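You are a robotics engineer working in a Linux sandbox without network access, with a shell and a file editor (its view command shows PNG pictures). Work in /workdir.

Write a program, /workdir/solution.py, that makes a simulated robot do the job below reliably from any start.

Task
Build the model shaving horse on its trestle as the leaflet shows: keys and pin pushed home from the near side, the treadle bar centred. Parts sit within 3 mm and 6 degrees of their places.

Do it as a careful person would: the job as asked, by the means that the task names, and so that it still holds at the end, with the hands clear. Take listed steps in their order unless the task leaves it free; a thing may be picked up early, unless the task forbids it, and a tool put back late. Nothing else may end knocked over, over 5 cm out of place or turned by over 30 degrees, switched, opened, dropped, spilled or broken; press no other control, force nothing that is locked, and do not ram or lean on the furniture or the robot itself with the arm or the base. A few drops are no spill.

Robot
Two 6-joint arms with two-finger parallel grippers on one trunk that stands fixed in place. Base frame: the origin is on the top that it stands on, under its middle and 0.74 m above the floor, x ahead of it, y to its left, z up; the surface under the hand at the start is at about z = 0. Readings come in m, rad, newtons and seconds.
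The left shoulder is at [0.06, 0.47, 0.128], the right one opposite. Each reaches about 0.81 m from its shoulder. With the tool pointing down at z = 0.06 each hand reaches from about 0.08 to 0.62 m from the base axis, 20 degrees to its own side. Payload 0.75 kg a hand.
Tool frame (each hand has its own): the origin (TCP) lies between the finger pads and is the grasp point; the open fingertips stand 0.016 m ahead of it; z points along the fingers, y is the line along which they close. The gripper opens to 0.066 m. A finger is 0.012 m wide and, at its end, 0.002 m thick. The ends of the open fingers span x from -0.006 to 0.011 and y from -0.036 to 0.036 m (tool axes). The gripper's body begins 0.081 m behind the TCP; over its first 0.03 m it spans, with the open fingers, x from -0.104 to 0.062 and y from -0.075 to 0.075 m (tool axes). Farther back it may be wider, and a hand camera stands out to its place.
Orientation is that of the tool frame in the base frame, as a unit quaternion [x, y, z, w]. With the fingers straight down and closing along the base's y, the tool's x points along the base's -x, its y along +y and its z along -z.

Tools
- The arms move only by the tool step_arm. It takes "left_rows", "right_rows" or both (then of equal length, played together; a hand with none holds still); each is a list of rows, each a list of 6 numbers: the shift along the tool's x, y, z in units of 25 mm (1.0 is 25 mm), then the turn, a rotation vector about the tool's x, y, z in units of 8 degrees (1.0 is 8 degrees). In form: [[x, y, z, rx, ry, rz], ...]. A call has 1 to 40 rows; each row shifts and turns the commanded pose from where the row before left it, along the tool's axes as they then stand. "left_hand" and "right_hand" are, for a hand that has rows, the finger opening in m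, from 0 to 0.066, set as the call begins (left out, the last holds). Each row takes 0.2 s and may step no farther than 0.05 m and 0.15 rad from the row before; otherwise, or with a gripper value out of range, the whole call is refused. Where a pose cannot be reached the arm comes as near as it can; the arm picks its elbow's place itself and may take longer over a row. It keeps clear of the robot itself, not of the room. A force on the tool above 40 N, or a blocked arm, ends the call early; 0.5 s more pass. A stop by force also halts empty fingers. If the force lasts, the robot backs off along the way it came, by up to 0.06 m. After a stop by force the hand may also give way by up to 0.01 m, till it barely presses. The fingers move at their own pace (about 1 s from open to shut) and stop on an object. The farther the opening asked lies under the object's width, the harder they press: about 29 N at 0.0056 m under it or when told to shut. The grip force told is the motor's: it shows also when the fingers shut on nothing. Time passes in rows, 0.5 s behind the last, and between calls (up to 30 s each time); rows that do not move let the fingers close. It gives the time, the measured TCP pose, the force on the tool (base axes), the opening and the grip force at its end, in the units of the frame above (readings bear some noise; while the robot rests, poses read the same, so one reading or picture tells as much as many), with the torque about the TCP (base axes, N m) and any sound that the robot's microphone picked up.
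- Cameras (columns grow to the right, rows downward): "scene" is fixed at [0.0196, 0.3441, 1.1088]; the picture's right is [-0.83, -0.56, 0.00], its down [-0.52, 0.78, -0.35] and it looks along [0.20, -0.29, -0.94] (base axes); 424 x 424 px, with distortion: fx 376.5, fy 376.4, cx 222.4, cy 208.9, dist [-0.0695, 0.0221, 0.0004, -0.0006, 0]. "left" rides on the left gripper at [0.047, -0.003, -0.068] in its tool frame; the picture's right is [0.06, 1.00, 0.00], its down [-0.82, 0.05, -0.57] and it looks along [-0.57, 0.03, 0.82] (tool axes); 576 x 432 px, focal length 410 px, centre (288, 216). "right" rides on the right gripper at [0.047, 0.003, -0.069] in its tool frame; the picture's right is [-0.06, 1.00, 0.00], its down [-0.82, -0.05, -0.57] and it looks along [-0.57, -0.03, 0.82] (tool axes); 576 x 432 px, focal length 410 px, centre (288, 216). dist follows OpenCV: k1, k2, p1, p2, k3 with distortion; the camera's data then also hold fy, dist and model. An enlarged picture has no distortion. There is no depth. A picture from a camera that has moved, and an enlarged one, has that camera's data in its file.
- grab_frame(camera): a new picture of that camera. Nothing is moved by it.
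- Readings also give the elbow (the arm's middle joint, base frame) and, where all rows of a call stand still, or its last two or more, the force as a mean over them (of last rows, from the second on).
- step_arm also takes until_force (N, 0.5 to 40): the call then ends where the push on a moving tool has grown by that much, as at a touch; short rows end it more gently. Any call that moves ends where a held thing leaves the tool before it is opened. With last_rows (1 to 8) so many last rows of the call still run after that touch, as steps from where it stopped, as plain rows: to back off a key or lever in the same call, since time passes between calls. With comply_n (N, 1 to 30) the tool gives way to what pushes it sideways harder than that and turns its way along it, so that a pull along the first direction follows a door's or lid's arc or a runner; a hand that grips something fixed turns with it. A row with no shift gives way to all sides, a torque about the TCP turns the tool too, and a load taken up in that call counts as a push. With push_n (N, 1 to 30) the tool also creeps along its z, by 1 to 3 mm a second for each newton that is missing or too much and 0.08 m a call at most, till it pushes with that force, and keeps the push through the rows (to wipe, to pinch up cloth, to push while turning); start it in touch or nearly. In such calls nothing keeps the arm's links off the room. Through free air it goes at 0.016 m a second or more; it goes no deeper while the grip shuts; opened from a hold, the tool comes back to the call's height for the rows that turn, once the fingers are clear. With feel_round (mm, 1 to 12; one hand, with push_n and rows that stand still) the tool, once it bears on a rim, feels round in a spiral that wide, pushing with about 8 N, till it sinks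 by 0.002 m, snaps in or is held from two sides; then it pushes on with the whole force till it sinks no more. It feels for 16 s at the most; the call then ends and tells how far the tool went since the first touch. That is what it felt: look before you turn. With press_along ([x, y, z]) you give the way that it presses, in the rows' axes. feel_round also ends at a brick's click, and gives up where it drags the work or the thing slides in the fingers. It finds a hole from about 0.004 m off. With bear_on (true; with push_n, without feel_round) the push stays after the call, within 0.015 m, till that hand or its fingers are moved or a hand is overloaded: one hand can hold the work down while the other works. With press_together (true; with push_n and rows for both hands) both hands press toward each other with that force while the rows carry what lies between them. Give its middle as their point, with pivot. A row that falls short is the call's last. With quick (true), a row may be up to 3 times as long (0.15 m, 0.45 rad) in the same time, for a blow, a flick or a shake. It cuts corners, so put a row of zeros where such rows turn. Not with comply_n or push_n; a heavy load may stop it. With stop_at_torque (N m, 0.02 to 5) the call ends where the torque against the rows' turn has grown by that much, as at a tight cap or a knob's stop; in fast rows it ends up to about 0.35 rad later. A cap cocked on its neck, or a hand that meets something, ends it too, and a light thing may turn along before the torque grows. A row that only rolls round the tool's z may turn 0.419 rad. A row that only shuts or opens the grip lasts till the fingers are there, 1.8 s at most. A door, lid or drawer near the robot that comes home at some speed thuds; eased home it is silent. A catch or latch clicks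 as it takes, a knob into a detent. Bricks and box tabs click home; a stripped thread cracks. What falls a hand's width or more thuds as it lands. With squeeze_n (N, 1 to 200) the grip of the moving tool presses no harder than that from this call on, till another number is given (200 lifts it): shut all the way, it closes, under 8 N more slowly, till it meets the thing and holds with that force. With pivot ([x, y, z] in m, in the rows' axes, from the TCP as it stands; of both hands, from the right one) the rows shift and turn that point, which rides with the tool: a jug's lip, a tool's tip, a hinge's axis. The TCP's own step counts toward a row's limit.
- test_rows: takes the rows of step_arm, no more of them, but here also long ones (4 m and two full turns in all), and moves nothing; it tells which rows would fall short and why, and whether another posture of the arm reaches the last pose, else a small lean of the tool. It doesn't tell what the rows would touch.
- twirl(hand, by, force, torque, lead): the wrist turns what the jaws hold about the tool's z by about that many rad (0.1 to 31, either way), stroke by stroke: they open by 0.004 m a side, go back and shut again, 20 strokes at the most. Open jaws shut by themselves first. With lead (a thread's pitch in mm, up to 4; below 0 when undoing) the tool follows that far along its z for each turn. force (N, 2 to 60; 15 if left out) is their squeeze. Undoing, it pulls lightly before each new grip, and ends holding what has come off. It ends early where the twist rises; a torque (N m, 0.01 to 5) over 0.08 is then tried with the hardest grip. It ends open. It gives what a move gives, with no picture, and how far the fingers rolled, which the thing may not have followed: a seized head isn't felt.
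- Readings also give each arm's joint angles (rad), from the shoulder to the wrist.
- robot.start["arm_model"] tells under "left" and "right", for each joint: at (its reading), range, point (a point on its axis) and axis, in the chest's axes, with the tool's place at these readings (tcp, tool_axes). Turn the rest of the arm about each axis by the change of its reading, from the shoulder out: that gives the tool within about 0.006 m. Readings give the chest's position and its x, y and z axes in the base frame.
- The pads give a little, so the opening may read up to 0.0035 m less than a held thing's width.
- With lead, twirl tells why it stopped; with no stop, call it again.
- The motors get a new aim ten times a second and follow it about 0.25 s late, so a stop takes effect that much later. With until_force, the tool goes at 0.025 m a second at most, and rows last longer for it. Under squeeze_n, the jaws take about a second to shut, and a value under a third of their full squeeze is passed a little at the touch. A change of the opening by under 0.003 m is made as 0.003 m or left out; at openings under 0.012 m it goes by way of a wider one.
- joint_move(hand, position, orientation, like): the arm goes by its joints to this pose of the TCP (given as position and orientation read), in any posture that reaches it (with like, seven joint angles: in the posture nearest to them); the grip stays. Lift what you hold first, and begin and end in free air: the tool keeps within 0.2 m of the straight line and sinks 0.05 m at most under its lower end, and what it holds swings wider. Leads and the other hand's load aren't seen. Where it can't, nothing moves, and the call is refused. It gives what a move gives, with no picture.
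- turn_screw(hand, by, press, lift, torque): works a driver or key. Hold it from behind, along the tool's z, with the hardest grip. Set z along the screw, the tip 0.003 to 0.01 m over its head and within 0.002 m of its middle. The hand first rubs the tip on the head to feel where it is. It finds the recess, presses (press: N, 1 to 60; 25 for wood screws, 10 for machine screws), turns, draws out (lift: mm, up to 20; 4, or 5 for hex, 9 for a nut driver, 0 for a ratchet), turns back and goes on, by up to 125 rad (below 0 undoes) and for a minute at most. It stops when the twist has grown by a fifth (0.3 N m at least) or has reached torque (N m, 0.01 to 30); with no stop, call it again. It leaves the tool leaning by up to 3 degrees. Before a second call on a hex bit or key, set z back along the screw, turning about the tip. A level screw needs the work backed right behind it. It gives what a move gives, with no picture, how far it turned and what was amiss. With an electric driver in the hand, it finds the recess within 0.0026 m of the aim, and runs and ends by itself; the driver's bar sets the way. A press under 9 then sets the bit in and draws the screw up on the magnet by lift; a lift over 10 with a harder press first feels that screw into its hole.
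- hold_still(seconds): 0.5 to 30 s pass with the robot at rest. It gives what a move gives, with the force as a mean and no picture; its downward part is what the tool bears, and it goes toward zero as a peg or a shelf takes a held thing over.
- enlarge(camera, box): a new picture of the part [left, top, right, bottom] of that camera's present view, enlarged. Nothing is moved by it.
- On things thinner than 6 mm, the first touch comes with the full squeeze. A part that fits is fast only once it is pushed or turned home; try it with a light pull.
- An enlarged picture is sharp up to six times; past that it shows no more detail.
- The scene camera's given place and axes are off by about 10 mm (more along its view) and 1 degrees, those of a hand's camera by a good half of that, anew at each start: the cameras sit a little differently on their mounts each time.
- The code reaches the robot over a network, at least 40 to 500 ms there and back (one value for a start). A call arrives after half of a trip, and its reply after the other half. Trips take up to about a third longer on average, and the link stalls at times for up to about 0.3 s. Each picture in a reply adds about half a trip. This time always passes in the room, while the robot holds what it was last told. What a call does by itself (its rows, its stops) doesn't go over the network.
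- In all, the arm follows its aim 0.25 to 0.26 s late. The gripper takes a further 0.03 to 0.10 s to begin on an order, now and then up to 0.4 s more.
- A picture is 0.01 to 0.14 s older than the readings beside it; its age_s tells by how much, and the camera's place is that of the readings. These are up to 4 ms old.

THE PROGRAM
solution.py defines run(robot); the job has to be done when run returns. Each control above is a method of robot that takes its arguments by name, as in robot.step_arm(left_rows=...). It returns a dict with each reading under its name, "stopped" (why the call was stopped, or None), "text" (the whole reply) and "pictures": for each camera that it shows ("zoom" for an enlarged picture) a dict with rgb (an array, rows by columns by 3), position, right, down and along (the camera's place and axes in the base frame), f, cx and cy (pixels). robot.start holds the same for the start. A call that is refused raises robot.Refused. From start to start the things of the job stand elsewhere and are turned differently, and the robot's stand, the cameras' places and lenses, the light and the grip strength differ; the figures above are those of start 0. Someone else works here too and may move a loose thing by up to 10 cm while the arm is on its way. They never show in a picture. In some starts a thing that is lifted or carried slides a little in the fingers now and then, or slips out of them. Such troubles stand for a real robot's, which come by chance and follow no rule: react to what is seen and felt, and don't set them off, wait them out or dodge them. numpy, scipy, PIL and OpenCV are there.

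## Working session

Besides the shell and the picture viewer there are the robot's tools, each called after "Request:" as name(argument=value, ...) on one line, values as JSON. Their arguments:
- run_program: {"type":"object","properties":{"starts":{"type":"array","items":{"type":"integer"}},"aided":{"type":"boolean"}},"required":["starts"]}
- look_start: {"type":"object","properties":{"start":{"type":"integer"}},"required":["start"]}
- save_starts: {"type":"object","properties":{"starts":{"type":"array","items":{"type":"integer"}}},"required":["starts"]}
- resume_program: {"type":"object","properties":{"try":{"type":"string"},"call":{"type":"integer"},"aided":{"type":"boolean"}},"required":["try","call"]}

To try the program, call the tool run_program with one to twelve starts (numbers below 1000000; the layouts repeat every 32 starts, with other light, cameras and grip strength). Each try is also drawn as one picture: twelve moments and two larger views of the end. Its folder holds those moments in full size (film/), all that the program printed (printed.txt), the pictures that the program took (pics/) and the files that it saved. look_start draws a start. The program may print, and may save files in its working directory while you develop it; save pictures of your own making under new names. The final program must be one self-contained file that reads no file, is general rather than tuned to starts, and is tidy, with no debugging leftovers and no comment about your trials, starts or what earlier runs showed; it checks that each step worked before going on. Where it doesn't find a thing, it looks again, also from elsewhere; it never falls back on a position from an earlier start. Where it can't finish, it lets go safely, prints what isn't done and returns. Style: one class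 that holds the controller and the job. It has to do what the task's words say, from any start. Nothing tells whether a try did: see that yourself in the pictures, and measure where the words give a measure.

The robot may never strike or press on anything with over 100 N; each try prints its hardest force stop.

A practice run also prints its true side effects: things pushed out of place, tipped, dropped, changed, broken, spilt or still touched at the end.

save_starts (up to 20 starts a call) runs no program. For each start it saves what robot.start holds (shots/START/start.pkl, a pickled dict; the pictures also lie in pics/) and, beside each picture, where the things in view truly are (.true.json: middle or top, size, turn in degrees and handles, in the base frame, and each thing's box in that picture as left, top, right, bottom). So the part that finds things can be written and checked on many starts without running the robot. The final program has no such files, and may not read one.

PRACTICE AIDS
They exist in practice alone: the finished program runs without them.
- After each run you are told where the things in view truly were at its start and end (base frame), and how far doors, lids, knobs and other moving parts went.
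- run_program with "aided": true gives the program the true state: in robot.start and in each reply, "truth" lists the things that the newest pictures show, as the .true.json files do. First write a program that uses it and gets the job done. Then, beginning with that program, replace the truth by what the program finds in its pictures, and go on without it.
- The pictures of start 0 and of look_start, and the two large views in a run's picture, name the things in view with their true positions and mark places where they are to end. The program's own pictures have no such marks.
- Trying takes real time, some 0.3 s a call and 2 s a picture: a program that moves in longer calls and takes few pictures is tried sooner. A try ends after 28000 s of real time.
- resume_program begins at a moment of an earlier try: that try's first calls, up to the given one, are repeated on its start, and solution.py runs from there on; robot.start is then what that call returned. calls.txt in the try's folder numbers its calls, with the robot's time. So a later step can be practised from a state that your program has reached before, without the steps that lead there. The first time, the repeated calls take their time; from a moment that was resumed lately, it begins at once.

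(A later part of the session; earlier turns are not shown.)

```bash
cd /workdir && for s in 331 336; do tail -n 4 runs/051_start$s/log.txt | cut -c1-160; ls -la --time-style=full-iso runs/051_start$s/log.txt | cut -c30-; cat runs/051_start$s/printed.txt; done; W=170 ./lg 051_start351 1012 1262 'plan|depth|check|insert|pinch|well' | head -60
```

```text
[0 0s] > explore
[93 134s]  - learn_arms True [39.7  5.2] -89.0 (45s)
[93 138s]  - find_walls  [74.5 64.7] 
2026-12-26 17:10:01.683313385 +0000 runs/051_start331/log.txt
[0 0s] > explore
[94 134s]  - learn_arms True [24.9  2.3] -89.3 (47s)
[94 139s]  - find_walls  [65.5 64.8] 
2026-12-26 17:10:02.799313413 +0000 runs/051_start336/log.txt
1012 === checkpoint 1012 key
1021 plan key:loose@[28.9 -43.2 0.4] R cost 9.3 at [-11.3 -26.5 0.] z [-0.4 -0.4 -0.9] w 13 side 1 end 15 
1038 well_held False [-3.7 -3.3 0.3][0. 0.1 -2.1] 
1049 === checkpoint 1049 key
1052 plan key:loose@[32.7 -46.6 0.4] R cost 9.3 at [-11.3 -26.5 0.] z [-0.4 -0.3 -0.9] w 13 side 1 end 15 
1069 well_held False [-3.8 -2.8 0.2][0. 0.1 -1.7] 
1080 === checkpoint 1080 key
1083 plan key:loose@[27.9 -26.8 0.4] R cost 9.3 at [-11.3 -26.5 0.] z [-0.5 0.1 -0.9] w 13 side 1 end 15 
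1100 well_held False [-5.5 -4.5 -0.4][-0.4 0.3 -0.7] 
1111 === checkpoint 1111 key
1114 plan key:loose@[28.2 -23. 0.4] R cost 9.4 at [-11.3 -26.5 0.] z [-0.4 0.3 -0.9] w 13 side 1 end 15 
1131 well_held False [-4.4 -3.3 -0.5][-0.4 -0.3 0.7] 
1144 === checkpoint 1144 key
1147 plan key:loose@[31.6 -32. 0.4] R cost 9.3 at [-11.3 -26.5 0.] z [-0.4 0.3 -0.9] w 13 side 1 end 15 
1164 well_held False [-6.2 -4.5 -0.4][-0.4 0.1 -0.2] 
1175 === checkpoint 1175 key
1178 plan key:loose@[28. -27.6 0.4] R cost 9.3 at [-11.3 -26.5 0.] z [-0.4 0.3 -0.9] w 13 side 1 end 15 
1195 well_held [-1.1 -3. -0.3][-1.1 0.1 3.7] 
1202 > insert R
1208 depth 50.5 off [-2.8 0. 1.5] ang [1.3 1.2 2.] ERR [-1.3 -1.2 0.4] 
1223 depth 38.7 off [0.7 -0. -0.3] ang [-0.2 -0.1 1.8] ERR [-0.6 -1. -0.1] 
1226 depth 31.3 off [0.7 0. -0.8] ang [0.3 -0.7 1.2] ERR [-0.7 -1.5 -0.4] 
1229 depth 22.0 off [0.3 0. 1.8] ang [0.1 0.2 -0.2] ERR [-1.2 -1.2 -0.8] 
1232 depth 15.7 off [-0.7 0. 0.8] ang [0. -0.2 -0.1] ERR [-0.9 -1. -0.5] 
1232 < insert (54s)
1232 depth 15.7 off [-0.7 0. 0.8] ang [0. -0.2 -0.1] ERR [-0.9 -1. -0.5] 
1238 find_depth #204 sh 0.81 [56. 96.] depth 16.0 
1238 depth 16.0 off [-0.2 0. -1.1] ang [-0.1 2. 0.7] ERR [-0.9 -1.4 -0.3] 
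1238 check key:started@[42.6 -0.2 19.4] depth 16.0 
1239 === checkpoint 1239 key
1239 > pinch key:started@[42.6 -0.2 19.4]
1244 find_depth #205 sh 0.70 [56.] depth 15.9 
1252 find_depth #206 sh 0.83 [81.] depth 15.9 
1262 find_depth #207 sh 0.72 [51.] depth 0.2 
1262 depth 0.2 off [2. 0. 0.1] ang [0.2 -2.5 -2.4] ERR [0.1 -1. -0.5] 
1262 check key:built@[41. 0.3 19.3] depth 0.2 
1262 < pinch (23s)
```

```bash
cd /workdir && ./pic 051_start351 4 1008 1045 1076 1107 1140 1171 1200 1230 1238 1262 1469 1515 >/dev/null; python3 -c "
import cv2; i=cv2.imread('/tmp/m.png'); cv2.imwrite('/tmp/m.png',cv2.resize(i,None,fx=.8,fy=.8,interpolation=cv2.INTER_AREA))"
```

```text
(no output)
```

View /tmp/m.png

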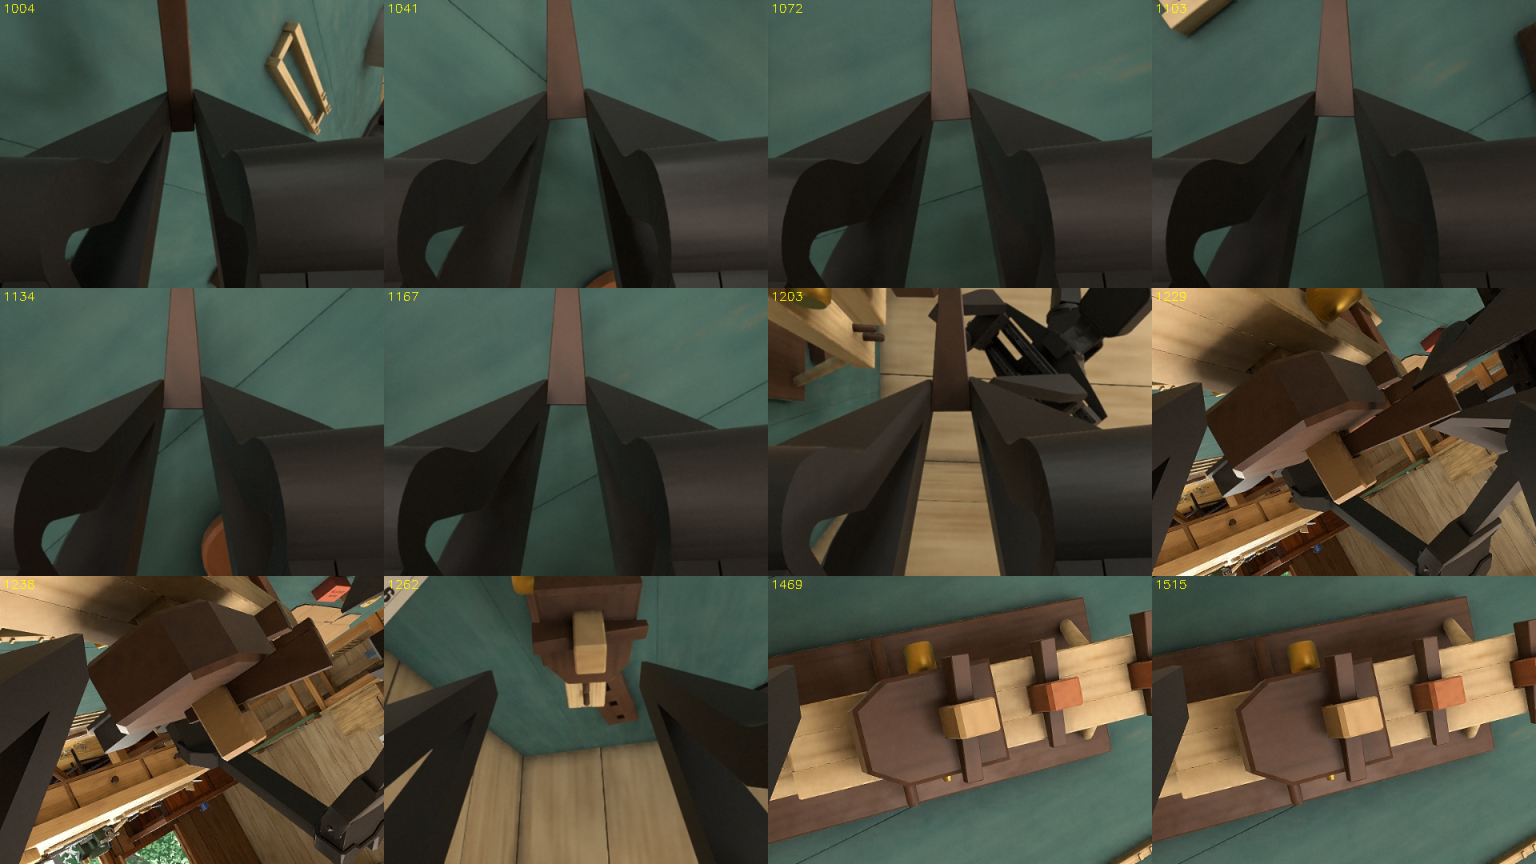

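```bash
cd /workdir && sed -n 1,165p src/b_models.py; cat dev/fd.py | head -30
```

```text
# ---------------------------------------------------------------- the kit

KEY_HOLE = (8.6, 12)


@functools.lru_cache(16)
def fingers(gap, wider=0.0):
    """Both fingers at an opening, in the tool frame, with the middle of their ends on its z."""
    half = gap / MM / 2
    return solid(*[loft([(-45, rectangle(40.6 + wider, 19.5, -0.9, side * (half + 12.8))),
                         (16, rectangle(10 + wider, 1.4, 0, side * (half + 0.7)))], 'dark') for side in (-1, 1)])


def tenon(low, high, key_height, stuff):
    """A tenon with a bevelled top and the hole for its key."""
    shaft = rectangle(17.9, 14)
    return (loft([(low, shaft), (high - 2, shaft), (high, rectangle(14.2, 12.6))], stuff),
            bore(rectangle(*KEY_HOLE, 0, key_height), -7, 7, 0.9))


def slot(span, x, low, high):
    """A slot for the lever, with ends that are bevelled at the top."""
    shaft = rectangle(span, 14.4, x)
    return loft([(low, shaft), (high - 2, shaft), (high, rectangle(span + 4, 14.4, x))])


def set_down(model, turn):
    """The pose of a turned model with its middle over the origin and its lowest point at z = 0."""
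    return shifted(turn, -np.r_[place(turn, model.middle)[:2], place(turn, model.corners)[:, 2].min()])


def toppling(model, slant, rest):
    """The poses of a model as it is let go at a slant just over the table, and when it has tipped over its low edge."""
    slant, rest = set_down(model, slant), set_down(model, rest)
    foot = model.corners[place(slant, model.corners)[:, 2].argmin()]
    return shifted(slant, 4 * MM * Z), shifted(rest, (place(slant, foot) - place(rest, foot)) * [1, 1, 0])


def kind(name, *pieces, lies=(), lands=(), topples=(), same=(), alike=(), mark=None, tip=(0, 0, 0), grips=(),
         retreat=40, holds=(), floor=0.0, **options):
    """A kind of thing.

    lies, lands: turns that lay it down in the ways it can rest, and in the ways it might also end up after a fall
    topples: pairs of turns, a slant at which to let it go and the way it will then rest
    same, alike: turns that leave it unchanged, and turns that nearly do
    mark: a point, and an axis to view it along, that tells the alike ones apart
    tip: the point that meets its hole or peg
    grips: point, closing axis, width and cost of each place to take it
    retreat: from how far back a hand comes for it
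    holds, floor: the names of the things that may rest on it, and at what height
    """
    model = solid(*pieces, **options)
    rests, odd_rests = ([set_down(model, turn) for turn in turns] for turns in (lies or [np.eye(4)], lands))
    return Record(name=name, model=model, stuff=pieces[0].stuff, rests=rests, odd_rests=odd_rests,
                  falls=[toppling(model, *turns) for turns in topples], same=np.array([np.eye(4), *same]),
                  alike=np.array([np.eye(4), *alike]), mark=mark, tip=np.multiply(tip, MM), grips=grips, holds=holds,
                  floor=floor * MM, retreat=at(z=-retreat), balls=covering_balls(model) if grips else None)


UPRIGHT, HALF_TURN = np.eye(4), turned(Z, 180)
ROLLS = turned(Y, np.arange(15, 360, 15))
ON_A_SIDE = [turned(Y, 90), turned(X, 90)]
KEY_SLOPE = turned(X, -5)

TRESTLE = kind(
    'trestle', prism(rectangle(409, 129.5), 1, 16.7, 'walnut'),
    *[loft([(16.7, circle(11.6, a * 184.7, b * 44.7)), (85.5, circle(14.2, a * 161.3, b * 17.2))], 'maple')
      for a in (-1, 1) for b in (-1, 1)],
    prism(rectangle(376, 48.2, -2.6), 85.5, 106.8, 'maple'),
    *[prism(rectangle(span, 14.5, x), 85.5, 106.8) for x, span in ((-155, 18.6), (-95, 18.6), (-27.8, 42))],
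    *[prism(circle(7.7, x), 106.8, 128.2, 'walnut', (0, 1.4)) for x in (116, 144)], alike=[HALF_TURN], spacing=1.0 * MM)
LEAFLET = kind('leaflet', loft([(0, rectangle(420, 193)), (265, rectangle(420, 3, 0, 56))], 'paper'),
               spacing=2.0 * MM, steps=20)
BLOCK = kind('slotted block', prism(rectangle(180, 70), 0, 24, 'walnut', (0, 1.5)),
             *[prism(rectangle(span, 15.5, x), 8, 24) for x, span in ((-60, 19.5), (0, 19.5), (60, 27.5))],
             alike=[HALF_TURN], holds=['lever'], floor=8, spacing=1.0 * MM)
PIN_REST = kind('pin rest', *[prism(rectangle(200, 8, 0, y), 0, 12, 'maple') for y in (-16, 16)],
                *[prism(rectangle(8, 24, x), 0, 8, 'maple') for x in (-94, 94)],
                holds=['pin', 'treadle bar', 'key'], floor=11, spacing=1.0 * MM)
RISER = kind(
    'riser', prism(rectangle(17.9, 14.1), 0, 16, 'cherry'), prism(rectangle(29.9, 41.9), 16, 45.6, 'cherry'),
    *tenon(45.6, 90, 71.4, 'cherry'), lies=[UPRIGHT, *ON_A_SIDE], alike=[HALF_TURN], mark=((0, 0, 71.4), Y),
    grips=[((0, 0, 78), Y, 14, 0), ((0, 0, 78), X, 18, 0), ((0, 0, 35), X, 30, 0.1), ((0, 0, 35), Y, 42, 0.1)])
BRIDGE = kind(
    'bridge', prism(cut_corners(rectangle(220, 43.6), 1.4), 0.5, 19.7, 'maple'),
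    *[prism(rectangle(18.5, 14.4, x), 0.5, 19.7) for x in (-85, -25)], slot(31, 35, 0.5, 19.7),
    bore(circle(8.4, 35, 10), -21.8, -7.2, 1.4), bore(circle(8.4, 35, 10), 7.2, 21.8),
    lies=[UPRIGHT, turned(X, 90)], alike=[HALF_TURN], tip=(-55, 0, 0),
    grips=[((-45, 0, 10), Y, 44, 0), ((-20, 0, 10), Y, 44, 0.8), ((0, 0, 10), Y, 44, 1.5)])
LEVER = kind(
    'lever', loft([(0, rectangle(15.5, 14)), (4, rectangle(25.3, 14)), (149, rectangle(25.3, 14))], 'maple'),
    *tenon(149, 195, 176.3, 'maple'), bore(circle(8.4, 0, 128), -7, 7, 1.4), bore(circle(9.3, 0, 25.2), -7, 7, 1.4),
    lies=[UPRIGHT, *ON_A_SIDE], alike=[HALF_TURN], mark=((0, 0, 176.3), Y),
    grips=[((0, 0, 172), Y, 14, 0), ((0, 0, 172), X, 18, 0.2)])
HEAD = kind(
    'head', prism(np.array([(33, 14), (17, 24), (-33, 24), (-33, -24), (17, -24), (33, -14)]), 0, 22, 'walnut', (2, 2)),
    prism(rectangle(18.6, 14.4, -13.2), 0, 22), alike=[HALF_TURN], tip=(-13, 0, 0), grips=[((-4, 0, 11), Y, 48, 0)])
SEAT = kind('seat', prism(superellipse(58, 92), 0, 14, 'cherry', (2, 2)),
            *[prism(circle(8.4, x), 0, 14) for x in (-14, 14)], same=[HALF_TURN], grips=[((0, 0, 7), X, 58, 0)])
PAD = kind('pad', prism(superellipse(54, 84), 0, 15, 'leather', (3.5, 3.5)),
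           *[prism(circle(8.4, x), 0, 9, None, (1.4, 0)) for x in (-14, 14)],
           topples=[(slant, UPRIGHT) for slant in turned(X, [-72, -66, -60, 60, 66, 72])],
           same=[HALF_TURN], alike=[at(z=15) @ turned(Y, 180)], grips=[((0, 0, 7.5), X, 54, 0)])
KEY = kind('key', loft([(-28, rectangle(7.9, 14.6)), (28, rectangle(7.9, 4.8))], 'walnut', 'y'),
           lies=[KEY_SLOPE, turned(Y, 90)], lands=[turned(X, 90)], same=[turned(Y, 180)], alike=[HALF_TURN],
           topples=[turned(X, [55, -5]), *[turned(Y, [slant, np.sign(slant) * 90]) for slant in (-50, -46, 46, 50)]],
           mark=((0, 0, 0), X), tip=(0, 28, 0),
           grips=[((0, -22, 0), X, 8, 0), ((0, -14, 0), X, 8, 0.5), ((0, -26, 0), X, 8, 2), ((0, -20, 0), Z, 13, 0.8)])
PIN = kind('pin', prism(circle(14), -36.5, -19.5, 'brass', (1.6, 0), 'y'),
           loft([(-19.5, circle(7.9)), (30.2, circle(7.9)), (36.5, circle(3.4))], 'brass', 'y'),
           lands=[turned(X, 90)], topples=[turned(X, [55, 0])], same=ROLLS, alike=[HALF_TURN], tip=(0, 36, 0),
           grips=[((0, -30, 0), X, 14, 0), ((0, -8, 0), X, 8, 0.5)])
BAR = kind('treadle bar', prism(circle(8.9), -60, 60, 'walnut', (1.5, 1.5), 'y'),
           same=[*ROLLS, HALF_TURN, *(HALF_TURN @ ROLLS)], grips=[((0, y, 0), X, 9, 0) for y in (-54, -20, 20, 54)],
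           retreat=26)
KIT = (TRESTLE, LEAFLET, BRIDGE, BLOCK, PIN_REST, LEVER, SEAT, HEAD, PAD, RISER, RISER, BAR, PIN, KEY, KEY, KEY)
SLENDER = [each.name for each in (BLOCK, PIN_REST, BAR, PIN, KEY)]


def look_alikes(kind, frame):
    """A resting thing's pose and, if there is one, another in which it would look nearly the same."""
    frames = frame @ kind.alike
    if kind is KEY:
        frames[1] = frames[1] @ turned(X, -10 * round(frame[2, 2]))
    return frames


def step(kind, on, seat, way, gate, borne, watched, home, catch, rise=0.0, pauses=(),
         play=(0.4, 0.3, 0.3, 0.4, 0.4, 0.4), pivot=None):
    """A step of the leaflet: a part goes to its seat on an earlier step's part (0 is the trestle), along a way.

    Depths are distances from the seat. The part meets its hole at the gate, stays up by itself from the depth borne
    on, is looked at where its tip is at the depth watched, is in its place from the depth home on, and may be taken
    anew at the pauses. It enters higher by the rise, is caught by the bevels if its tip is no farther off than the
    catch, along x and across that, and sits with a play, in mm and degrees, about its middle or a pivot.
    """
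    return Record(kind=kind, on=on, seat=seat, way=way, level=way[2] == 0, gate=gate * MM, borne=borne * MM,
                  watched=watched * MM, home=home * MM, catch=np.repeat(catch, [1, 2]) * MM, rise=rise * MM,
                  ends=np.multiply([0, *pauses], MM), play=np.multiply(play, np.repeat([MM, DEG], 3)),
                  pivot=pose(kind.model.middle) if pivot is None else pivot)


def key_step(on, height, rise):
    return step(KEY, on, at(0, 1, height) @ KEY_SLOPE, Y, 36, 16, 36, 1.8, (1, 2.2), rise, (9, 15),
                play=(0.4, 1.5, 0.5, 1, 2, 1.5))


# Till the first key holds its tail down, the bridge hangs forward and tilts the risers with it.
LEAFLET_STEPS = (
    *[step(RISER, 0, at(x, 0, 90.8), -Z, 16, 8, 25, 2.8, (1.2, 1.2), play=(0.7, 0.3, 0.4, 0.4, 1.2, 0.5))
      for x in (-155, -95)],
    step(BRIDGE, 0, at(-70, 0, 136.4), -Z, 44.2, 34, 25, 7, (2, 1.2), play=(1.2, 0.4, 0.7, 0.6, 1.8, 0.4)),
    key_step(1, 70.3, 5),
    key_step(2, 70.3, 3.5),
    step(LEVER, 0, at(-34.6, 0, 18.2), -Z, 138, 120, 114, 2.8, (2.8, 1.1), play=(1.2, 0.3, 0.7, 0.3, 2.5, 0.6),
         pivot=at(z=128)),
    step(PIN, 3, at(35, -3.6, 10), Y, 54.7, 30, 55, 2, (1.8, 1.8), pauses=(12, 26), play=(0.3, 1, 0.3, 0.5, 0, 0.5)),
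    step(BAR, 6, at(0, 0, 25.2), Y, 67, 46, 7, 1.8, (1.4, 1.4), pauses=(10, 20, 31, 41),
         play=(0.3, 1.5, 0.4, 2, 0, 2)),
    step(HEAD, 6, at(13.2, 0, 149), -Z, 46, 36, 30, 2.8, (2, 1.1), play=(0.4, 0.3, 0.4, 0.7, 1, 1)),
    key_step(6, 175.3, 3.5),
    step(SEAT, 0, at(130, 0, 106.8), -Z, 21.5, 14, 15, 2.2, (1.4, 1.4)),
    step(PAD, 0, at(130, 0, 120.8), -Z, 7.5, 4, 8, 2.2, (1.4, 1.4)))
"""fd.py run...: replay the finder on saved survey views."""
from cor import *
import time
def errs(e,truth):
    d=truth['things'] if isinstance(truth,dict) else truth
    out=[]
    for t in e.things[2:]:
        if t.frame is None: out.append(f'{t.kind.name}:NONE'); continue
        x=err(e,t,truth); n=np.linalg.norm(x) if x is not None else -1
        if n>3.5 or n<0: out.append(f'{t.kind.name}:{n:.0f}@{np.round(t.frame[:3,3]*100,1)}')
    return out
def prep(run):
    d,views,truth=load(f'/workdir/runs/{run}/views.pkl'); e=make(d,run); up=upgrade(e,None)
    return e,[up(v) for v in views],truth
if __name__=='__main__':
  for run in sys.argv[1:]:
    e,views,truth=prep(run); t0=time.time()
    e.find_leaflet(views); e.unexplored=[]
    for t in e.things[2:]: e.find(t,views)
    tr=truth or None
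    print(run,f'{time.time()-t0:.0f}s',errs(e,truth) if tr else [None if t.frame is None else np.round(t.frame[:2,3]*100) for t in e.things[2:]],flush=True)
```

```bash
cd /workdir && for r in runs/051_*; do echo -n "$(basename $r | sed 's/.*start//'): "; grep -E "checkpoint" $r/log.txt | awk '{print $6}' | uniq -c | awk '{printf "%s%s ", $2, $1}'; echo; done; grep -hE "STOP|TEXT" runs/051_start{344,324,348}/log.txt | cut -c1-170 | head -12; cat dev/cor.py | head -40; ls runs/051_start331
```

```text
323: riser2 bridge1 key6 lever1 pin1 treadle3 head2 key3 seat1 pad2 key2 
324: riser3 bridge1 key6 lever1 pin3 treadle3 head1 key5 seat1 pad2 key1 
331: 
334: riser2 bridge1 key6 lever3 pin3 treadle4 head2 key5 seat1 pad1 key1 
336: 
338: riser2 bridge1 key6 lever1 pin1 treadle2 head2 key3 seat1 pad1 key1 
341: riser2 bridge1 key6 lever1 pin1 treadle2 head2 key3 seat1 pad1 key1 
344: riser2 bridge1 key6 lever1 pin2 treadle2 head1 key14 seat1 pad2 key2 
346: riser3 bridge1 key4 lever1 pin1 treadle2 head2 key4 seat2 pad1 key1 
348: riser2 bridge3 key7 lever1 pin1 treadle4 head1 key4 seat1 pad1 key1 
350: riser2 bridge1 key6 lever1 pin1 treadle5 head3 key4 seat1 pad2 key2 
351: riser3 bridge1 key4 lever2 pin2 treadle2 head1 key8 seat2 pad2 key1 
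[1627 2562s]  STOP stopped in row 4 (right hand): the force on the tool passed its limit at 41 N (the readings are from after the stop); the commanded pose is now the mea
[1077 2014s]  STOP stopped in row 6 (right hand): the force on the tool passed its limit at 40 N (the readings are from after the stop); the commanded pose is now the mea
[245 647s]  STOP stopped in row 6 (left hand): the force on the tool passed its limit at 42 N (the readings are from after the stop); the commanded pose is now the measur
"""Replay saved measure() calls."""
from st import *
import hook
def records(run,a=0,b=9999,name='measure'):
    for f in sorted(glob.glob(f'/workdir/runs/{run}/cor/*_{name}.pkl')):
        n=int(os.path.basename(f)[:4])
        if a<=n<=b:
            d,args,truth=load(f); e=make(d,run)
            for x in args:
                for v in (x if isinstance(x,(list,tuple)) else [x]):
                    if hasattr(v,'rgb'): toned(v)
            yield n,e,args,truth
def err(e,t,truth): return hook.error(e,t,truth,G)
def overlay(view,items,others=()):
    im=view.rgb.copy()
    for i,(m,f) in enumerate(items):
        x=visible_edges(view,m,f,[x for j,x in enumerate(items) if j!=i]+list(others),pitch=3)
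        q=np.round(x.pixels).astype(int); im[q[:,1],q[:,0]]=(0,255,255) if i==len(items)-1 else (255,0,255)
    return im
def show(ims,cols,path='/tmp/m.png'):
    h,w=ims[0].shape[:2]; W=np.zeros((h*((len(ims)+cols-1)//cols),w*cols,3),np.uint8)
    for k,i in enumerate(ims): W[k//cols*h:k//cols*h+i.shape[0],k%cols*w:k%cols*w+i.shape[1]]=i
    cv2.imwrite(path,W[...,::-1])
def prepared(run,a,b):
    """Records with the views as the present code wants them."""
    prev=None
    for n,e,args,truth in records(run,a-8,b):
        vs=list(args[1])
        if len(args)>2 and args[2] and prev is not None:
            w=prev; w.arm=e.arms[w.arm.name=='right']; vs.insert(1,w)
        prev=args[1][-1]
        if n<a: continue
        up=upgrade(e,args)
        if os.environ.get('RESET'):
            for v in vs:
                for x in v.arms: x.fix,x.doubt=np.eye(4),1.0
            for x in e.arms: x.fix=np.eye(4)
        yield n,e,args[0],[up(v) for v in vs],truth
calls.txt
film
film.png
log.txt
pics
printed.txt
solution.py
start.pkl
views.pkl
```

```bash
cd /workdir && cat src/c_vision2.py
```

```text
# ---------------------------------------------------------------- finding things by colour and outline

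# Each stuff's colour against the table's, in the terms of log_colours, and its spreads.
STUFFS = {'table': ((0, 0, -0.1), (0.05, 0.04, 0.4)), 'maple': ((0.29, -0.25, 0.4), (0.045, 0.07, 0.38)),
          'cherry': ((0.53, -0.36, -0.2), (0.05, 0.08, 0.38)), 'walnut': ((0.47, -0.15, -0.45), (0.05, 0.075, 0.33)),
          'brass': ((0, -0.8, 0.15), (0.11, 0.25, 0.4)), 'leather': ((0, -0.37, 0.05), (0.04, 0.05, 0.25)),
          'dark': ((0.33, -0.08, -0.95), (0.04, 0.09, 0.35)), 'paper': ((0.35, -0.03, 0.6), (0.035, 0.06, 0.3))}


def log_colours(view):
    """Each pixel's purpleness, blueness and brightness; the first hardly changes with the light."""
    red, green, blue = cv2.split(np.log(cv2.GaussianBlur(view.rgb.astype(np.float32), (0, 0), 0.8) + 6))
    return cv2.merge([red - green + 0.7 * (blue - green), blue - green, green])


def table_colour(views):
    """The colour of the table, which is the greenest large surface in some views."""
    colours = np.concatenate([log_colours(view)[::6, ::6].reshape(-1, 3) for view in views])
    return np.median(colours[colours[:, 0] < np.percentile(colours[:, 0], 10) + 0.1], 0)


def stuff_shares(view, table):
    """How likely each pixel is to show each stuff."""
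    channels = cv2.split(log_colours(view) - np.float32(table))
    odds = {stuff: np.exp(-0.5 * sum(((channel - m) / s) ** 2 for channel, m, s in zip(channels, mean, spread)))
            / float(np.prod(spread)) for stuff, (mean, spread) in STUFFS.items()}
    total = sum(odds.values()) + 1
    return {stuff: each / total for stuff, each in odds.items()}


def scaled(view, scale, corner=(0, 0), size=None):
    """The lens of a view's picture when it is scaled and then cut from a corner."""
    return changed(view, focal=view.focal * scale, centre=(view.centre + 0.5) * scale - 0.5 - corner,
                   size=view.size * scale if size is None else size)


def sketch(view, model, frame):
    """A picture of a model in which each pixel holds the number of its stuff, from one on."""
    canvas = np.zeros(view.size[::-1], np.uint8)
    for piece in model.pieces:
        pixels, depth = project(view, place(frame, piece.rings.reshape(-1, 3)))
        if piece.stuff and depth.max() > 0.02:
            cv2.fillConvexPoly(canvas, cv2.convexHull(np.int32(np.clip(pixels, -30000, 30000) * 16)),
                               1 + list(STUFFS).index(piece.stuff), shift=4)
    return canvas


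def grown(mask, by):
    return cv2.dilate(mask.astype(np.uint8), cv2.getStructuringElement(cv2.MORPH_ELLIPSE, (2 * by + 1,) * 2)) > 0


def ground_points(view):
    """Where each pixel's ray meets the table's plane."""
    return point_at(view, np.mgrid[:view.size[0], :view.size[1]].T, 0.0)


def evidence(view, model, solids, limits):
    """For the table and each stuff of a model, where a view shows it and where another.

    Left out is what solids cover or lies off limits; shadows and sheens speak against nothing.
    """
    ground = ground_points(view)[..., :2]
    covered = np.any((ground < limits[0]) | (ground > limits[1]), -1)
    for other, frame in [*solids, *view.blockers]:
        covered |= sketch(view, other, frame) > 0
    free, shares = np.float32(~grown(covered, 3)), stuff_shares(view, view.arm.table)
    known = sum(share for stuff, share in shares.items() if stuff in model.stuffs or stuff not in ('dark', 'paper'))
    return {stuff: cv2.merge([shares[stuff] * free, (known - shares[stuff]) * free])
            for stuff in {*model.stuffs, 'table'}}


def patches_of(view, signs, kind):
    """The middles of the patches in a view that could be part of a thing of some kind."""
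    _, _, stats, middles = cv2.connectedComponentsWithStats(np.uint8(signs[kind.stuff][..., 0] > 0.5))
    points = point_at(view, middles[1:], 0.012)
    areas = stats[1:, cv2.CC_STAT_AREA] * (project(view, points)[1] / view.focal) ** 2
    whole = np.prod(np.sort(np.ptp(kind.model.corners, axis=0))[1:])
    return points[(areas > 0.06 * whole) & (areas < 3 * whole)]


def match_outline(view, signs, model, frames, slack):
    """Slide a model's outline, in each of some poses at one place, over a view's evidence.

    Gives for each pose the share of its area that is borne out, and where it then stands.
    """
    middle = place(frames, model.middle[None])[:, 0].mean(0)
    pixel, depth = project(view, middle)
    scale = min(1.0, 30 * depth / (model.radius * view.focal))
    half, slide = 44, int(slack * view.focal * scale / depth) + 1
    corner = np.round((pixel + 0.5) * scale) - half
    small = scaled(view, scale, corner, (2 * half, 2 * half))
    cut = np.c_[np.eye(2), slide - corner]
    patches = {stuff: cv2.warpAffine(cv2.resize(signs[stuff], None, fx=scale, fy=scale, interpolation=cv2.INTER_AREA),
                                     cut, (2 * (half + slide),) * 2) for stuff in model.stuffs}
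    own = sum(patch[..., 0] for patch in patches.values())
    results = []
    for frame in frames:
        drawn = sketch(small, model, frame)
        scores = -0.7 * cv2.matchTemplate(own, np.float32(grown(drawn, 4) & ~grown(drawn, 1)), cv2.TM_CCORR)
        for stuff, patch in patches.items():
            scores += cv2.matchTemplate(patch[..., 0] - patch[..., 1],
                                        np.float32(drawn == 1 + list(STUFFS).index(stuff)), cv2.TM_CCORR)
        _, score, _, where = cv2.minMaxLoc(scores)
        start = place(frame, model.middle)
        end = point_at(view, project(view, start)[0] + (np.array(where) - slide) / scale, start[2])
        results.append((score / max(np.count_nonzero(drawn), 1), shifted(frame, end - start)))
    return results


def turned_about_middle(model, frame, angles):
    middle = place(frame, model.middle)
    return pose(middle, spin(Z, angles)) @ shifted(frame, -middle)


def best_outline(view, signs, model, frame, slack):
    """The score and pose of the best match of a model near a pose, however it is turned about the upright."""
    for swing, step in ((180, 9), (18, 6), (6, 2)):
        frames = turned_about_middle(model, frame, np.arange(-swing, swing + 1, step) * DEG)
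        score, frame = max(match_outline(view, signs, model, frames, slack), key=lambda result: result[0])
        slack *= 0.4
    return score, frame


def agreement(views_and_signs, model, frame):
    """How far the colours in some views bear out a model at a pose, from -1 to 1."""
    score, area = 0.0, 0.0
    for view, sign in views_and_signs:
        drawn = sketch(view, model, frame)
        ring = grown(drawn, 7) & ~grown(drawn, 3)
        for stuff in model.stuffs:
            inside = sign[stuff][drawn == 1 + list(STUFFS).index(stuff)].sum(0)
            score += inside[0] - inside[1] - 0.7 * sign[stuff][ring, 0].sum()
            area += inside.sum()
    return score / (area + 60)


def breed(gain, tries, spreads, random):
    """The values of most gain, bred from some tries with ever less scatter."""
    for scatter in 0.6 ** np.arange(7):
        best = np.array(sorted(tries, key=gain)[-5:])
        tries = np.r_[best, np.repeat(best, 10, 0) + scatter * random.normal(0, spreads, (50, len(spreads)))]
    return best[-1]


def cover_colour(views, signs, model, random):
    """The pose in which a model too large for any one view covers most of its own colours and least of others."""
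    small = [scaled(view, 1 / 8, size=view.size // 8) for view in views]
    gains = [cv2.resize(sum(sign[stuff][..., 0] for stuff in model.stuffs) - sign['table'] @ np.float32([1, 0.25]),
                        view.size, interpolation=cv2.INTER_AREA) for view, sign in zip(small, signs)]

    def gain(place_and_yaw):
        frame = flat_pose(*place_and_yaw)
        return sum(each[sketch(view, model, frame) > 0].sum() for view, each in zip(small, gains))

    spots = np.concatenate([point_at(view, np.argwhere(each.T > np.min([0.5, each.max() - 1e-6])), model.middle[2])
                            for view, each in zip(small, gains)])
    tries = np.c_[random.choice(spots[:, :2], 300), random.uniform(-np.pi, np.pi, 300)]
    return flat_pose(*breed(gain, tries, (0.05, 0.08, 0.5), random))


def resting_freedom(model, frame, shift, yaw, height=0.0, tilt=0.0):
    return freedom(place(frame, model.middle), [shift, shift, height], [tilt, tilt, yaw])


def lens_freedom(view, shift, angle):
    return freedom(view.frame[:3, 3], shift, angle)
```

```bash
cd /workdir && cat src/g_survey.py
```

```text
    # ------------------------------------------------------------ getting to know the arms and the room

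    def find_mount(self, arm, views):
        """Measure where a camera sits by the open fingers, which stay put in its pictures and never show the table."""
        mean = np.mean([each.tone for each in views], 0)
        view, model = changed(views[0], tone=mean, frame=arm.mount, blockers=[], balls=None), fingers(WIDE_OPEN)
        gains = 0.5 - np.max([stuff_shares(each, arm.table)['table'] for each in views], 0)
        shift = breed(lambda shift: gains[sketch(view, model, pose(shift)) > 0].sum(),
                      self.random.normal(0, 7 * MM, (200, 3)), [3 * MM] * 3, self.random)
        loose = changed(lens_freedom(view, 5 * MM, 0.6 * DEG), amounts=np.r_[shift / (5 * MM), 0, 0, 0])
        arm.mount = inverse(best_fit([view], [body(model, np.eye(4), loose)]).frames[0]) @ arm.mount

    @staticmethod
    def sight_trestle(view, frame, count):
        """Measure where a view's camera is with regard to the trestle, which is near a pose; tells how well."""
        loose = lens_freedom(view, 10 * MM, 2.5 * DEG)
        result = best_fit([view], [body(TRESTLE.model, frame, loose)], count=count)
        seen = inverse(result.frames[0]) @ view.frame
        covariance = loose.basis @ inverse(result.information) @ loose.basis.T
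        covariance += np.diag([0.7 * MM] * 3 + [0.2 * DEG] * 3) ** 2
        return Record(view=view, camera=seen, hits=result.hits.sum(), share=result.shares[0],
                      weights=np.linalg.cholesky(inverse(covariance)).T)

    def calibrate(self, sightings):
        """Fit both arms' small errors, and the trestle's place, to where the cameras were seen to be."""
        spreads = np.repeat([3 * MM, 1.5 * DEG, 1.5 * DEG, 1.5 * DEG, 3 * MM, 2 * DEG], 3)
        start = self.trestle.frame

        def misses(values):
            self.trestle.frame = nudged(start, np.array([*values[:2] * 0.05, 0, 0, 0, values[2] * 0.2]))
            parts = [values]
            for arm, errors in zip(self.arms, values[3:].reshape(2, -1) * spreads):
                arm.chain = changed(arm.drawn, base=nudged(arm.drawn.base, errors[:6]), offsets=errors[6:12],
                                    flange=nudged(at(x=3.3), errors[12:]))
                own = [each for each in sightings if each.view.arm is arm]
                if own:
                    cameras = tool_at(arm.chain, np.array([each.view.joints for each in own])) @ arm.mount
                    twists = twist_between(cameras, self.trestle.frame @ np.array([each.camera for each in own]))
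                    parts += [each.weights @ twist for each, twist in zip(own, twists)]
            return np.concatenate(parts)

        return misses(least_squares(misses, np.zeros(39), loss='soft_l1', f_scale=2, max_nfev=30).x)[39:]

    def find_walls(self, views):
        """Take the walls to stand where the table is last seen."""
        for view in views:
            ground = ground_points(view)
            on_table = ~grown(stuff_shares(view, view.arm.table)['table'] < 0.8, 4)
            ground = ground[grown(on_table, 4) & (length(ground - view.frame[:3, 3], axis=2) < 0.65)]
            if len(ground) > 1000:
                self.walls = np.maximum(self.walls, np.percentile(ground[:, :2], 99.9, axis=0))

    def solids(self, without=()):
        """The models and poses of the things that stand about or are held."""
        loads = [(arm.load, self.tool(arm) @ arm.grip) for arm in self.arms if arm.load]
        return ([(thing.kind.model, thing.frame) for thing in self.standing(without)]
                + [(thing.kind.model, frame) for thing, frame in loads if not any(thing is each for each in without)])

    def resting_poses(self, kind, point, odd=False):
        """The ways, odd ones too if wished, in which a thing can rest at a point, on the table or on a holder."""
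        height = 0.0
        for holder in self.standing():
            beyond = np.abs(place(inverse(holder.frame), point)) - holder.kind.model.corners.max(0)
            if kind.name in holder.kind.holds and beyond[:2].max() < 10 * MM:
                height = holder.kind.floor
        return [shifted(rest, np.r_[point[:2], height]) for rest in kind.rests + odd * kind.odd_rests]

    def clearest(self, thing, views, frame, count):
        """The numbers of the views that show most of a thing at a pose."""
        others = self.solids([thing])
        sizes = [len(visible_edges(view, thing.kind.model, frame, others).points) for view in views]
        return [k for k in np.argsort(sizes)[::-1][:count] if sizes[k] >= 0.4 * max(sizes)]

    def identify(self, thing, views, frame):
        """Fit a thing, and the poses of it that look alike, to some views."""
        model, others = thing.kind.model, self.solids([thing])
        best = None
        for tilt, count in ((2 * DEG, 1), (15 * DEG, 3)):
            for start in look_alikes(thing.kind, frame):
                views = [changed(view, freedoms=[lens_freedom(view, 1 * MM, 0.15 * DEG)]) for view in views]
                loose = resting_freedom(model, start, 3 * MM, 4 * DEG, 1 * MM + 0.5 * tilt * model.radius, tilt)
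                result = best_fit(views, [body(model, start, loose)], others, count=count)
                if best is None or result.merit > best.merit * (1 + tilt):
                    best = result
            if best.shares[0] > 0.62 or not thing.kind.grips:
                break
        return best

    def signs(self, views, thing, without=()):
        """The evidence for a thing in views, where nothing else that is known, but for some things, is in the way."""
        limits = np.array([NEAR_RIGHT_CORNER, self.walls + (9 if thing.kind is LEAFLET else -2 * MM)])
        return [evidence(view, thing.kind.model, self.solids([thing, *without]), limits) for view in views]

    def find_leaflet(self, views):
        frame = cover_colour(views, self.signs(views, self.things[1]), LEAFLET.model, self.random)
        frame = frame if frame[0, 1] > 0 else frame @ HALF_TURN
        loose = resting_freedom(LEAFLET.model, frame, 6 * MM, 1.5 * DEG)
        self.things[1].frame = best_fit(views, [body(LEAFLET.model, frame, loose)], self.solids()).frames[0]

    def learn_arms(self, views, close_views):
        """Calibrate both arms against the trestle, which is known only roughly; tells whether that worked."""
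        ways = look_alikes(TRESTLE, self.trestle.frame)
        trials = [[self.sight_trestle(view, frame, 5) for view in close_views] for frame in ways]
        best = np.argmax([sum(each.hits * each.share ** 2 for each in trial) for trial in trials])
        self.trestle.frame, sightings = ways[best], trials[best]
        for count in (3, 1, 0):
            sightings = [each for each in sightings if each.share > 0.7 and each.hits > 150]
            while sightings:
                misses = length(self.calibrate(sightings).reshape(-1, 6), axis=1)
                if misses.max() < 5:
                    break
                del sightings[misses.argmax()]
            if count:
                sightings = [self.sight_trestle(self.placed(view), self.trestle.frame, count)
                             for view in views + close_views]
        return all(sum(each.view.arm is arm for each in sightings) >= 4 for arm in self.arms)

    def find(self, thing, views, lenient=False):
        """Search views for a thing whose place is not known; tells whether it was found.

        Slender things are borne out less well than bulky ones, and places that have proved wrong count for less.
        """
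        kind, guesses = thing.kind, []
        signs = self.signs(views, thing)
        if kind is LEVER:
            guesses += [(1.0, holder.frame @ at(x, 0, 8))
                        for holder in self.standing() if holder.kind is BLOCK for x in (-60, 60)]
        for view, sign in zip(views, signs):
            for point in patches_of(view, sign, kind) if view.frame[2, 2] < -0.85 else ():
                guesses += [best_outline(view, sign, kind.model, frame, kind.model.radius)
                            for frame in self.resting_poses(kind, point, lenient)]
        best, tried = 0.2 if lenient or kind.name in SLENDER else 0.42, []
        for score, frame in sorted(guesses, key=lambda guess: -guess[0]):
            if score < 0.1 or len(tried) == 5 or any(gap_between(frame, other)[0] < 5 * MM for other in tried):
                continue
            if box_distances(self.fixtures(), place(frame, kind.model.middle)) < 0:
                continue
            tried.append(frame)
            chosen = self.clearest(thing, views, frame, 3)
            result = self.identify(thing, [views[k] for k in chosen], frame)
            colour = agreement([(views[k], signs[k]) for k in chosen], kind.model, result.frames[0])
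            merit = result.shares[0] * (score + colour) / 2
            merit *= 0.7 ** sum(gap_between(result.frames[0], wrong)[0] < 25 * MM for wrong in thing.not_at)
            if merit > best:
                best, thing.frame = merit, result.frames[0]
        return thing.frame is not None

    def survey(self, arm, places):
        """Views straight down on some places of the table."""
        return [self.look(arm) for x, y in places if self.watch(arm, np.array([x, y, 0]), 80 * DEG, 0.42)]

    def tour(self, scatter=0.0):
        """Views of the whole table."""
        views = []
        for arm in self.arms:
            places = np.multiply(SURVEY_PLACES, [1, -arm.side])
            views += self.survey(arm, places + self.random.normal(0, scatter, places.shape))
            self.park(arm)
        return views

    def explore(self):
        """Get to know the cameras, the arms, the room and the kit; tells whether the trestle was found."""
        for arm in self.arms:
            self.park(arm)
        for attempt in range(3):
            views = self.tour(0.03 * attempt)
            for arm in self.arms:
                own = [view for view in views if view.arm is arm]
                arm.table = table_colour(own)
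                self.find_mount(arm, own)
            views = [self.placed(view) for view in views]
            self.trestle.frame = cover_colour(views, self.signs(views, self.trestle), TRESTLE.model, self.random)
            close_views = []
            for arm in self.arms:
                for dip, distance, swing, roll, aside in TRESTLE_VIEWS:
                    point = place(self.trestle.frame, TRESTLE.model.middle) - arm.side * aside * Y
                    if self.watch(arm, point, dip * DEG, distance, [swing * DEG], roll * DEG):
                        close_views.append(self.look(arm))
                self.park(arm)
            if self.learn_arms(views, close_views):
                views = [self.placed(view) for view in views + close_views]
                self.find_walls(views)
                self.find_leaflet(views)
                self.find_kit(views)
                return True
        return False

    def find_kit(self, views):
        """Find the parts and their holders in views, and in some more if any are missed."""
        if not all([self.find(thing, views) for thing in self.things[2:]]):
            views = views + self.tour(0.05)
            for thing in self.things[2:]:
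                if thing.frame is None:
                    self.find(thing, views)
        self.unexplored = []

    def find_trestle(self):
        """Measure anew where the trestle stands, with all that is on it; tells whether it was recognised."""
        before, riders = self.trestle.frame, [thing for thing in self.things if thing.state in ('built', 'started')]
        views = []
        for arm in self.arms:
            self.park(self.other(arm))
            if not arm.load and self.watch(arm, place(before, TRESTLE.model.middle), 60 * DEG, 0.42):
                views.append(self.look(arm))
        for attempt in range(2 * bool(views)):
            start = before
            if attempt:
                start = cover_colour(views, self.signs(views, self.trestle, riders), TRESTLE.model, self.random)
            start = start if start[:3, 0] @ before[:3, 0] > 0 else start @ HALF_TURN
            loose = resting_freedom(TRESTLE.model, start, 10 * MM, 3 * DEG)
            bodies = [body(thing.kind.model, start @ inverse(before) @ thing.frame, loose) for thing in self.built]
            result = best_fit([self.unsure(view, 0.6) for view in views], bodies, self.solids(riders), count=5)
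            if result.share > 0.58:
                for thing in riders:
                    thing.frame = result.frames[0] @ inverse(before) @ thing.frame
                return True
        return False

    def nearest_arm(self, point):
        return self.arms[int(point[1] < 0)]

    def search(self, thing):
        """Look for a thing round where it was, and then all over the table; tells whether it was found."""
        last, thing.frame, thing.state = thing.frame, None, 'loose'
        if last is not None:
            arm = self.nearest_arm(last[:3, 3])
            self.park(self.other(arm))
            if self.find(thing, self.survey(arm, last[:2, 3] + [[0, 0.04], [0, -0.04]])):
                return True
            self.park(arm)
        return self.find(thing, self.tour(0.03)) or self.find(thing, self.tour(0.06), True)

    def locate_alikes(self, thing, view, frame):
        """The fits of a part near a pose, and near one that looks alike, to a view; the better one first."""
        results = [self.locate(thing, view, each) for each in look_alikes(thing.kind, frame)]
        return sorted(results, key=lambda each: -each.merit)

    def inspect(self, thing):
        """Measure a loose part from close by and see which way round it is; tells whether it is still there."""
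        kind = thing.kind
        middle = place(thing.frame, kind.model.middle)
        arm = self.nearest_arm(middle)
        self.park(self.other(arm))
        if not self.watch(arm, middle, 65 * DEG, 0.2 + kind.model.radius, subject=thing):
            return True
        view = self.look(arm, middle, 1.3 * kind.model.radius + 20 * MM)
        results = self.locate_alikes(thing, view, thing.frame)
        if results[0].share < 0.65 and len(kind.rests) > 1:
            sign = self.signs([view], thing)[0]
            others = [self.locate_alikes(thing, view, best_outline(view, sign, kind.model, rest, 8 * MM)[1])
                      for rest in self.resting_poses(kind, middle)]
            results = max([results, *others],
                          key=lambda each: each[0].there * each[0].merit * (1 + 0.15 * (each is results)))
        if not results[0].there:
            thing.not_at.append(thing.frame)
            return False
        thing.frame = results[0].frames[0]
        if kind.mark and (kind is not KEY or results[1].merit > 0.7 * results[0].merit):
            self.read_mark(arm, thing)
        return True

    def read_mark(self, arm, thing):
        """See which way round a part is: a key by its taper, a tenon by the side on which its hole is countersunk."""
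        kind, mark = thing.kind, at(*thing.kind.mark[0])
        point, axis = (thing.frame @ mark)[:3, 3], thing.frame[:3, :3] @ kind.mark[1]
        swing = np.arctan2(axis[1], axis[0]) - self.heading(arm, point)
        dip = (30 if abs(axis[2]) < 0.7 else 70) * DEG
        if not self.watch(arm, point, dip, 0.19, [swing, swing + np.pi], subject=thing):
            return
        view, frames = self.look(arm, point, 30 * MM), look_alikes(kind, thing.frame)
        results = [best_fit([view], [body(kind.model, frame, freedom(point, 3 * MM, 1.5 * DEG))], self.solids([thing]))
                   for frame in frames]
        best = np.argmax([result.merit for result in results])
        if kind is not KEY:
            facing = int(place(inverse(frames[0]), view.frame[:3, 3])[1] > 0)
            face = results[best].frames[0] @ mark @ at(y=-7 if best == facing else 7)
            best = facing if mouth_excess(view, face) > 1.7 * MM else 1 - facing
        thing.frame = frames[best]
```

```bash
cd /workdir && W=175 ./lg 051_start344 0 1082 'find .*key|plan key|locate.*key|STOP|well_held F|drag|> pick . key|inspect key' | head -30; ./pic 051_start344 4 1082 1609 1613 1622 1741 1743 2068 2085 >/dev/null; python3 -c "
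import cv2; i=cv2.imread('/tmp/m.png'); cv2.imwrite('/tmp/m.png',cv2.resize(i,None,fx=.8,fy=.8,interpolation=cv2.INTER_AREA))"
```

```text
93 find key:loose@[20.8 -43.4 0.5] (21s)
93 find key:loose@[23.1 -32.1 1.5] (13s)
93 find key:loose@[22.8 -27.9 1.6] (9s)
287 > inspect key:loose@[22.8 -27.9 1.6]
292 > pick R key:loose@[22.8 -27.9 1.6]
321 > inspect key:loose@[13.4 -4. 0.5]
325 > pick L key:loose@[13.4 -4.1 0.5]
427 > inspect key:loose@[20.8 -43.4 0.5]
432 > pick R key:loose@[20.8 -43.4 0.5]
461 > inspect key:loose@[45. 6.8 0.5]
466 > pick L key:loose@[45. 6.8 0.5]
990 > inspect key:loose@[23.1 -32.1 1.5]
1002 find key:loose@[23.2 -32.1 1.6] 
1002 > inspect key:loose@[23.2 -32.1 1.6]
1012 find key:loose@[23.1 -32. 1.6] 
1012 > inspect key:loose@[23.1 -32. 1.6]
1022 find key:loose@[23.1 -32.1 1.6] 
1022 > inspect key:loose@[23.1 -32.1 1.6]
1032 find False key:loose 
1082 find False key:loose 
```

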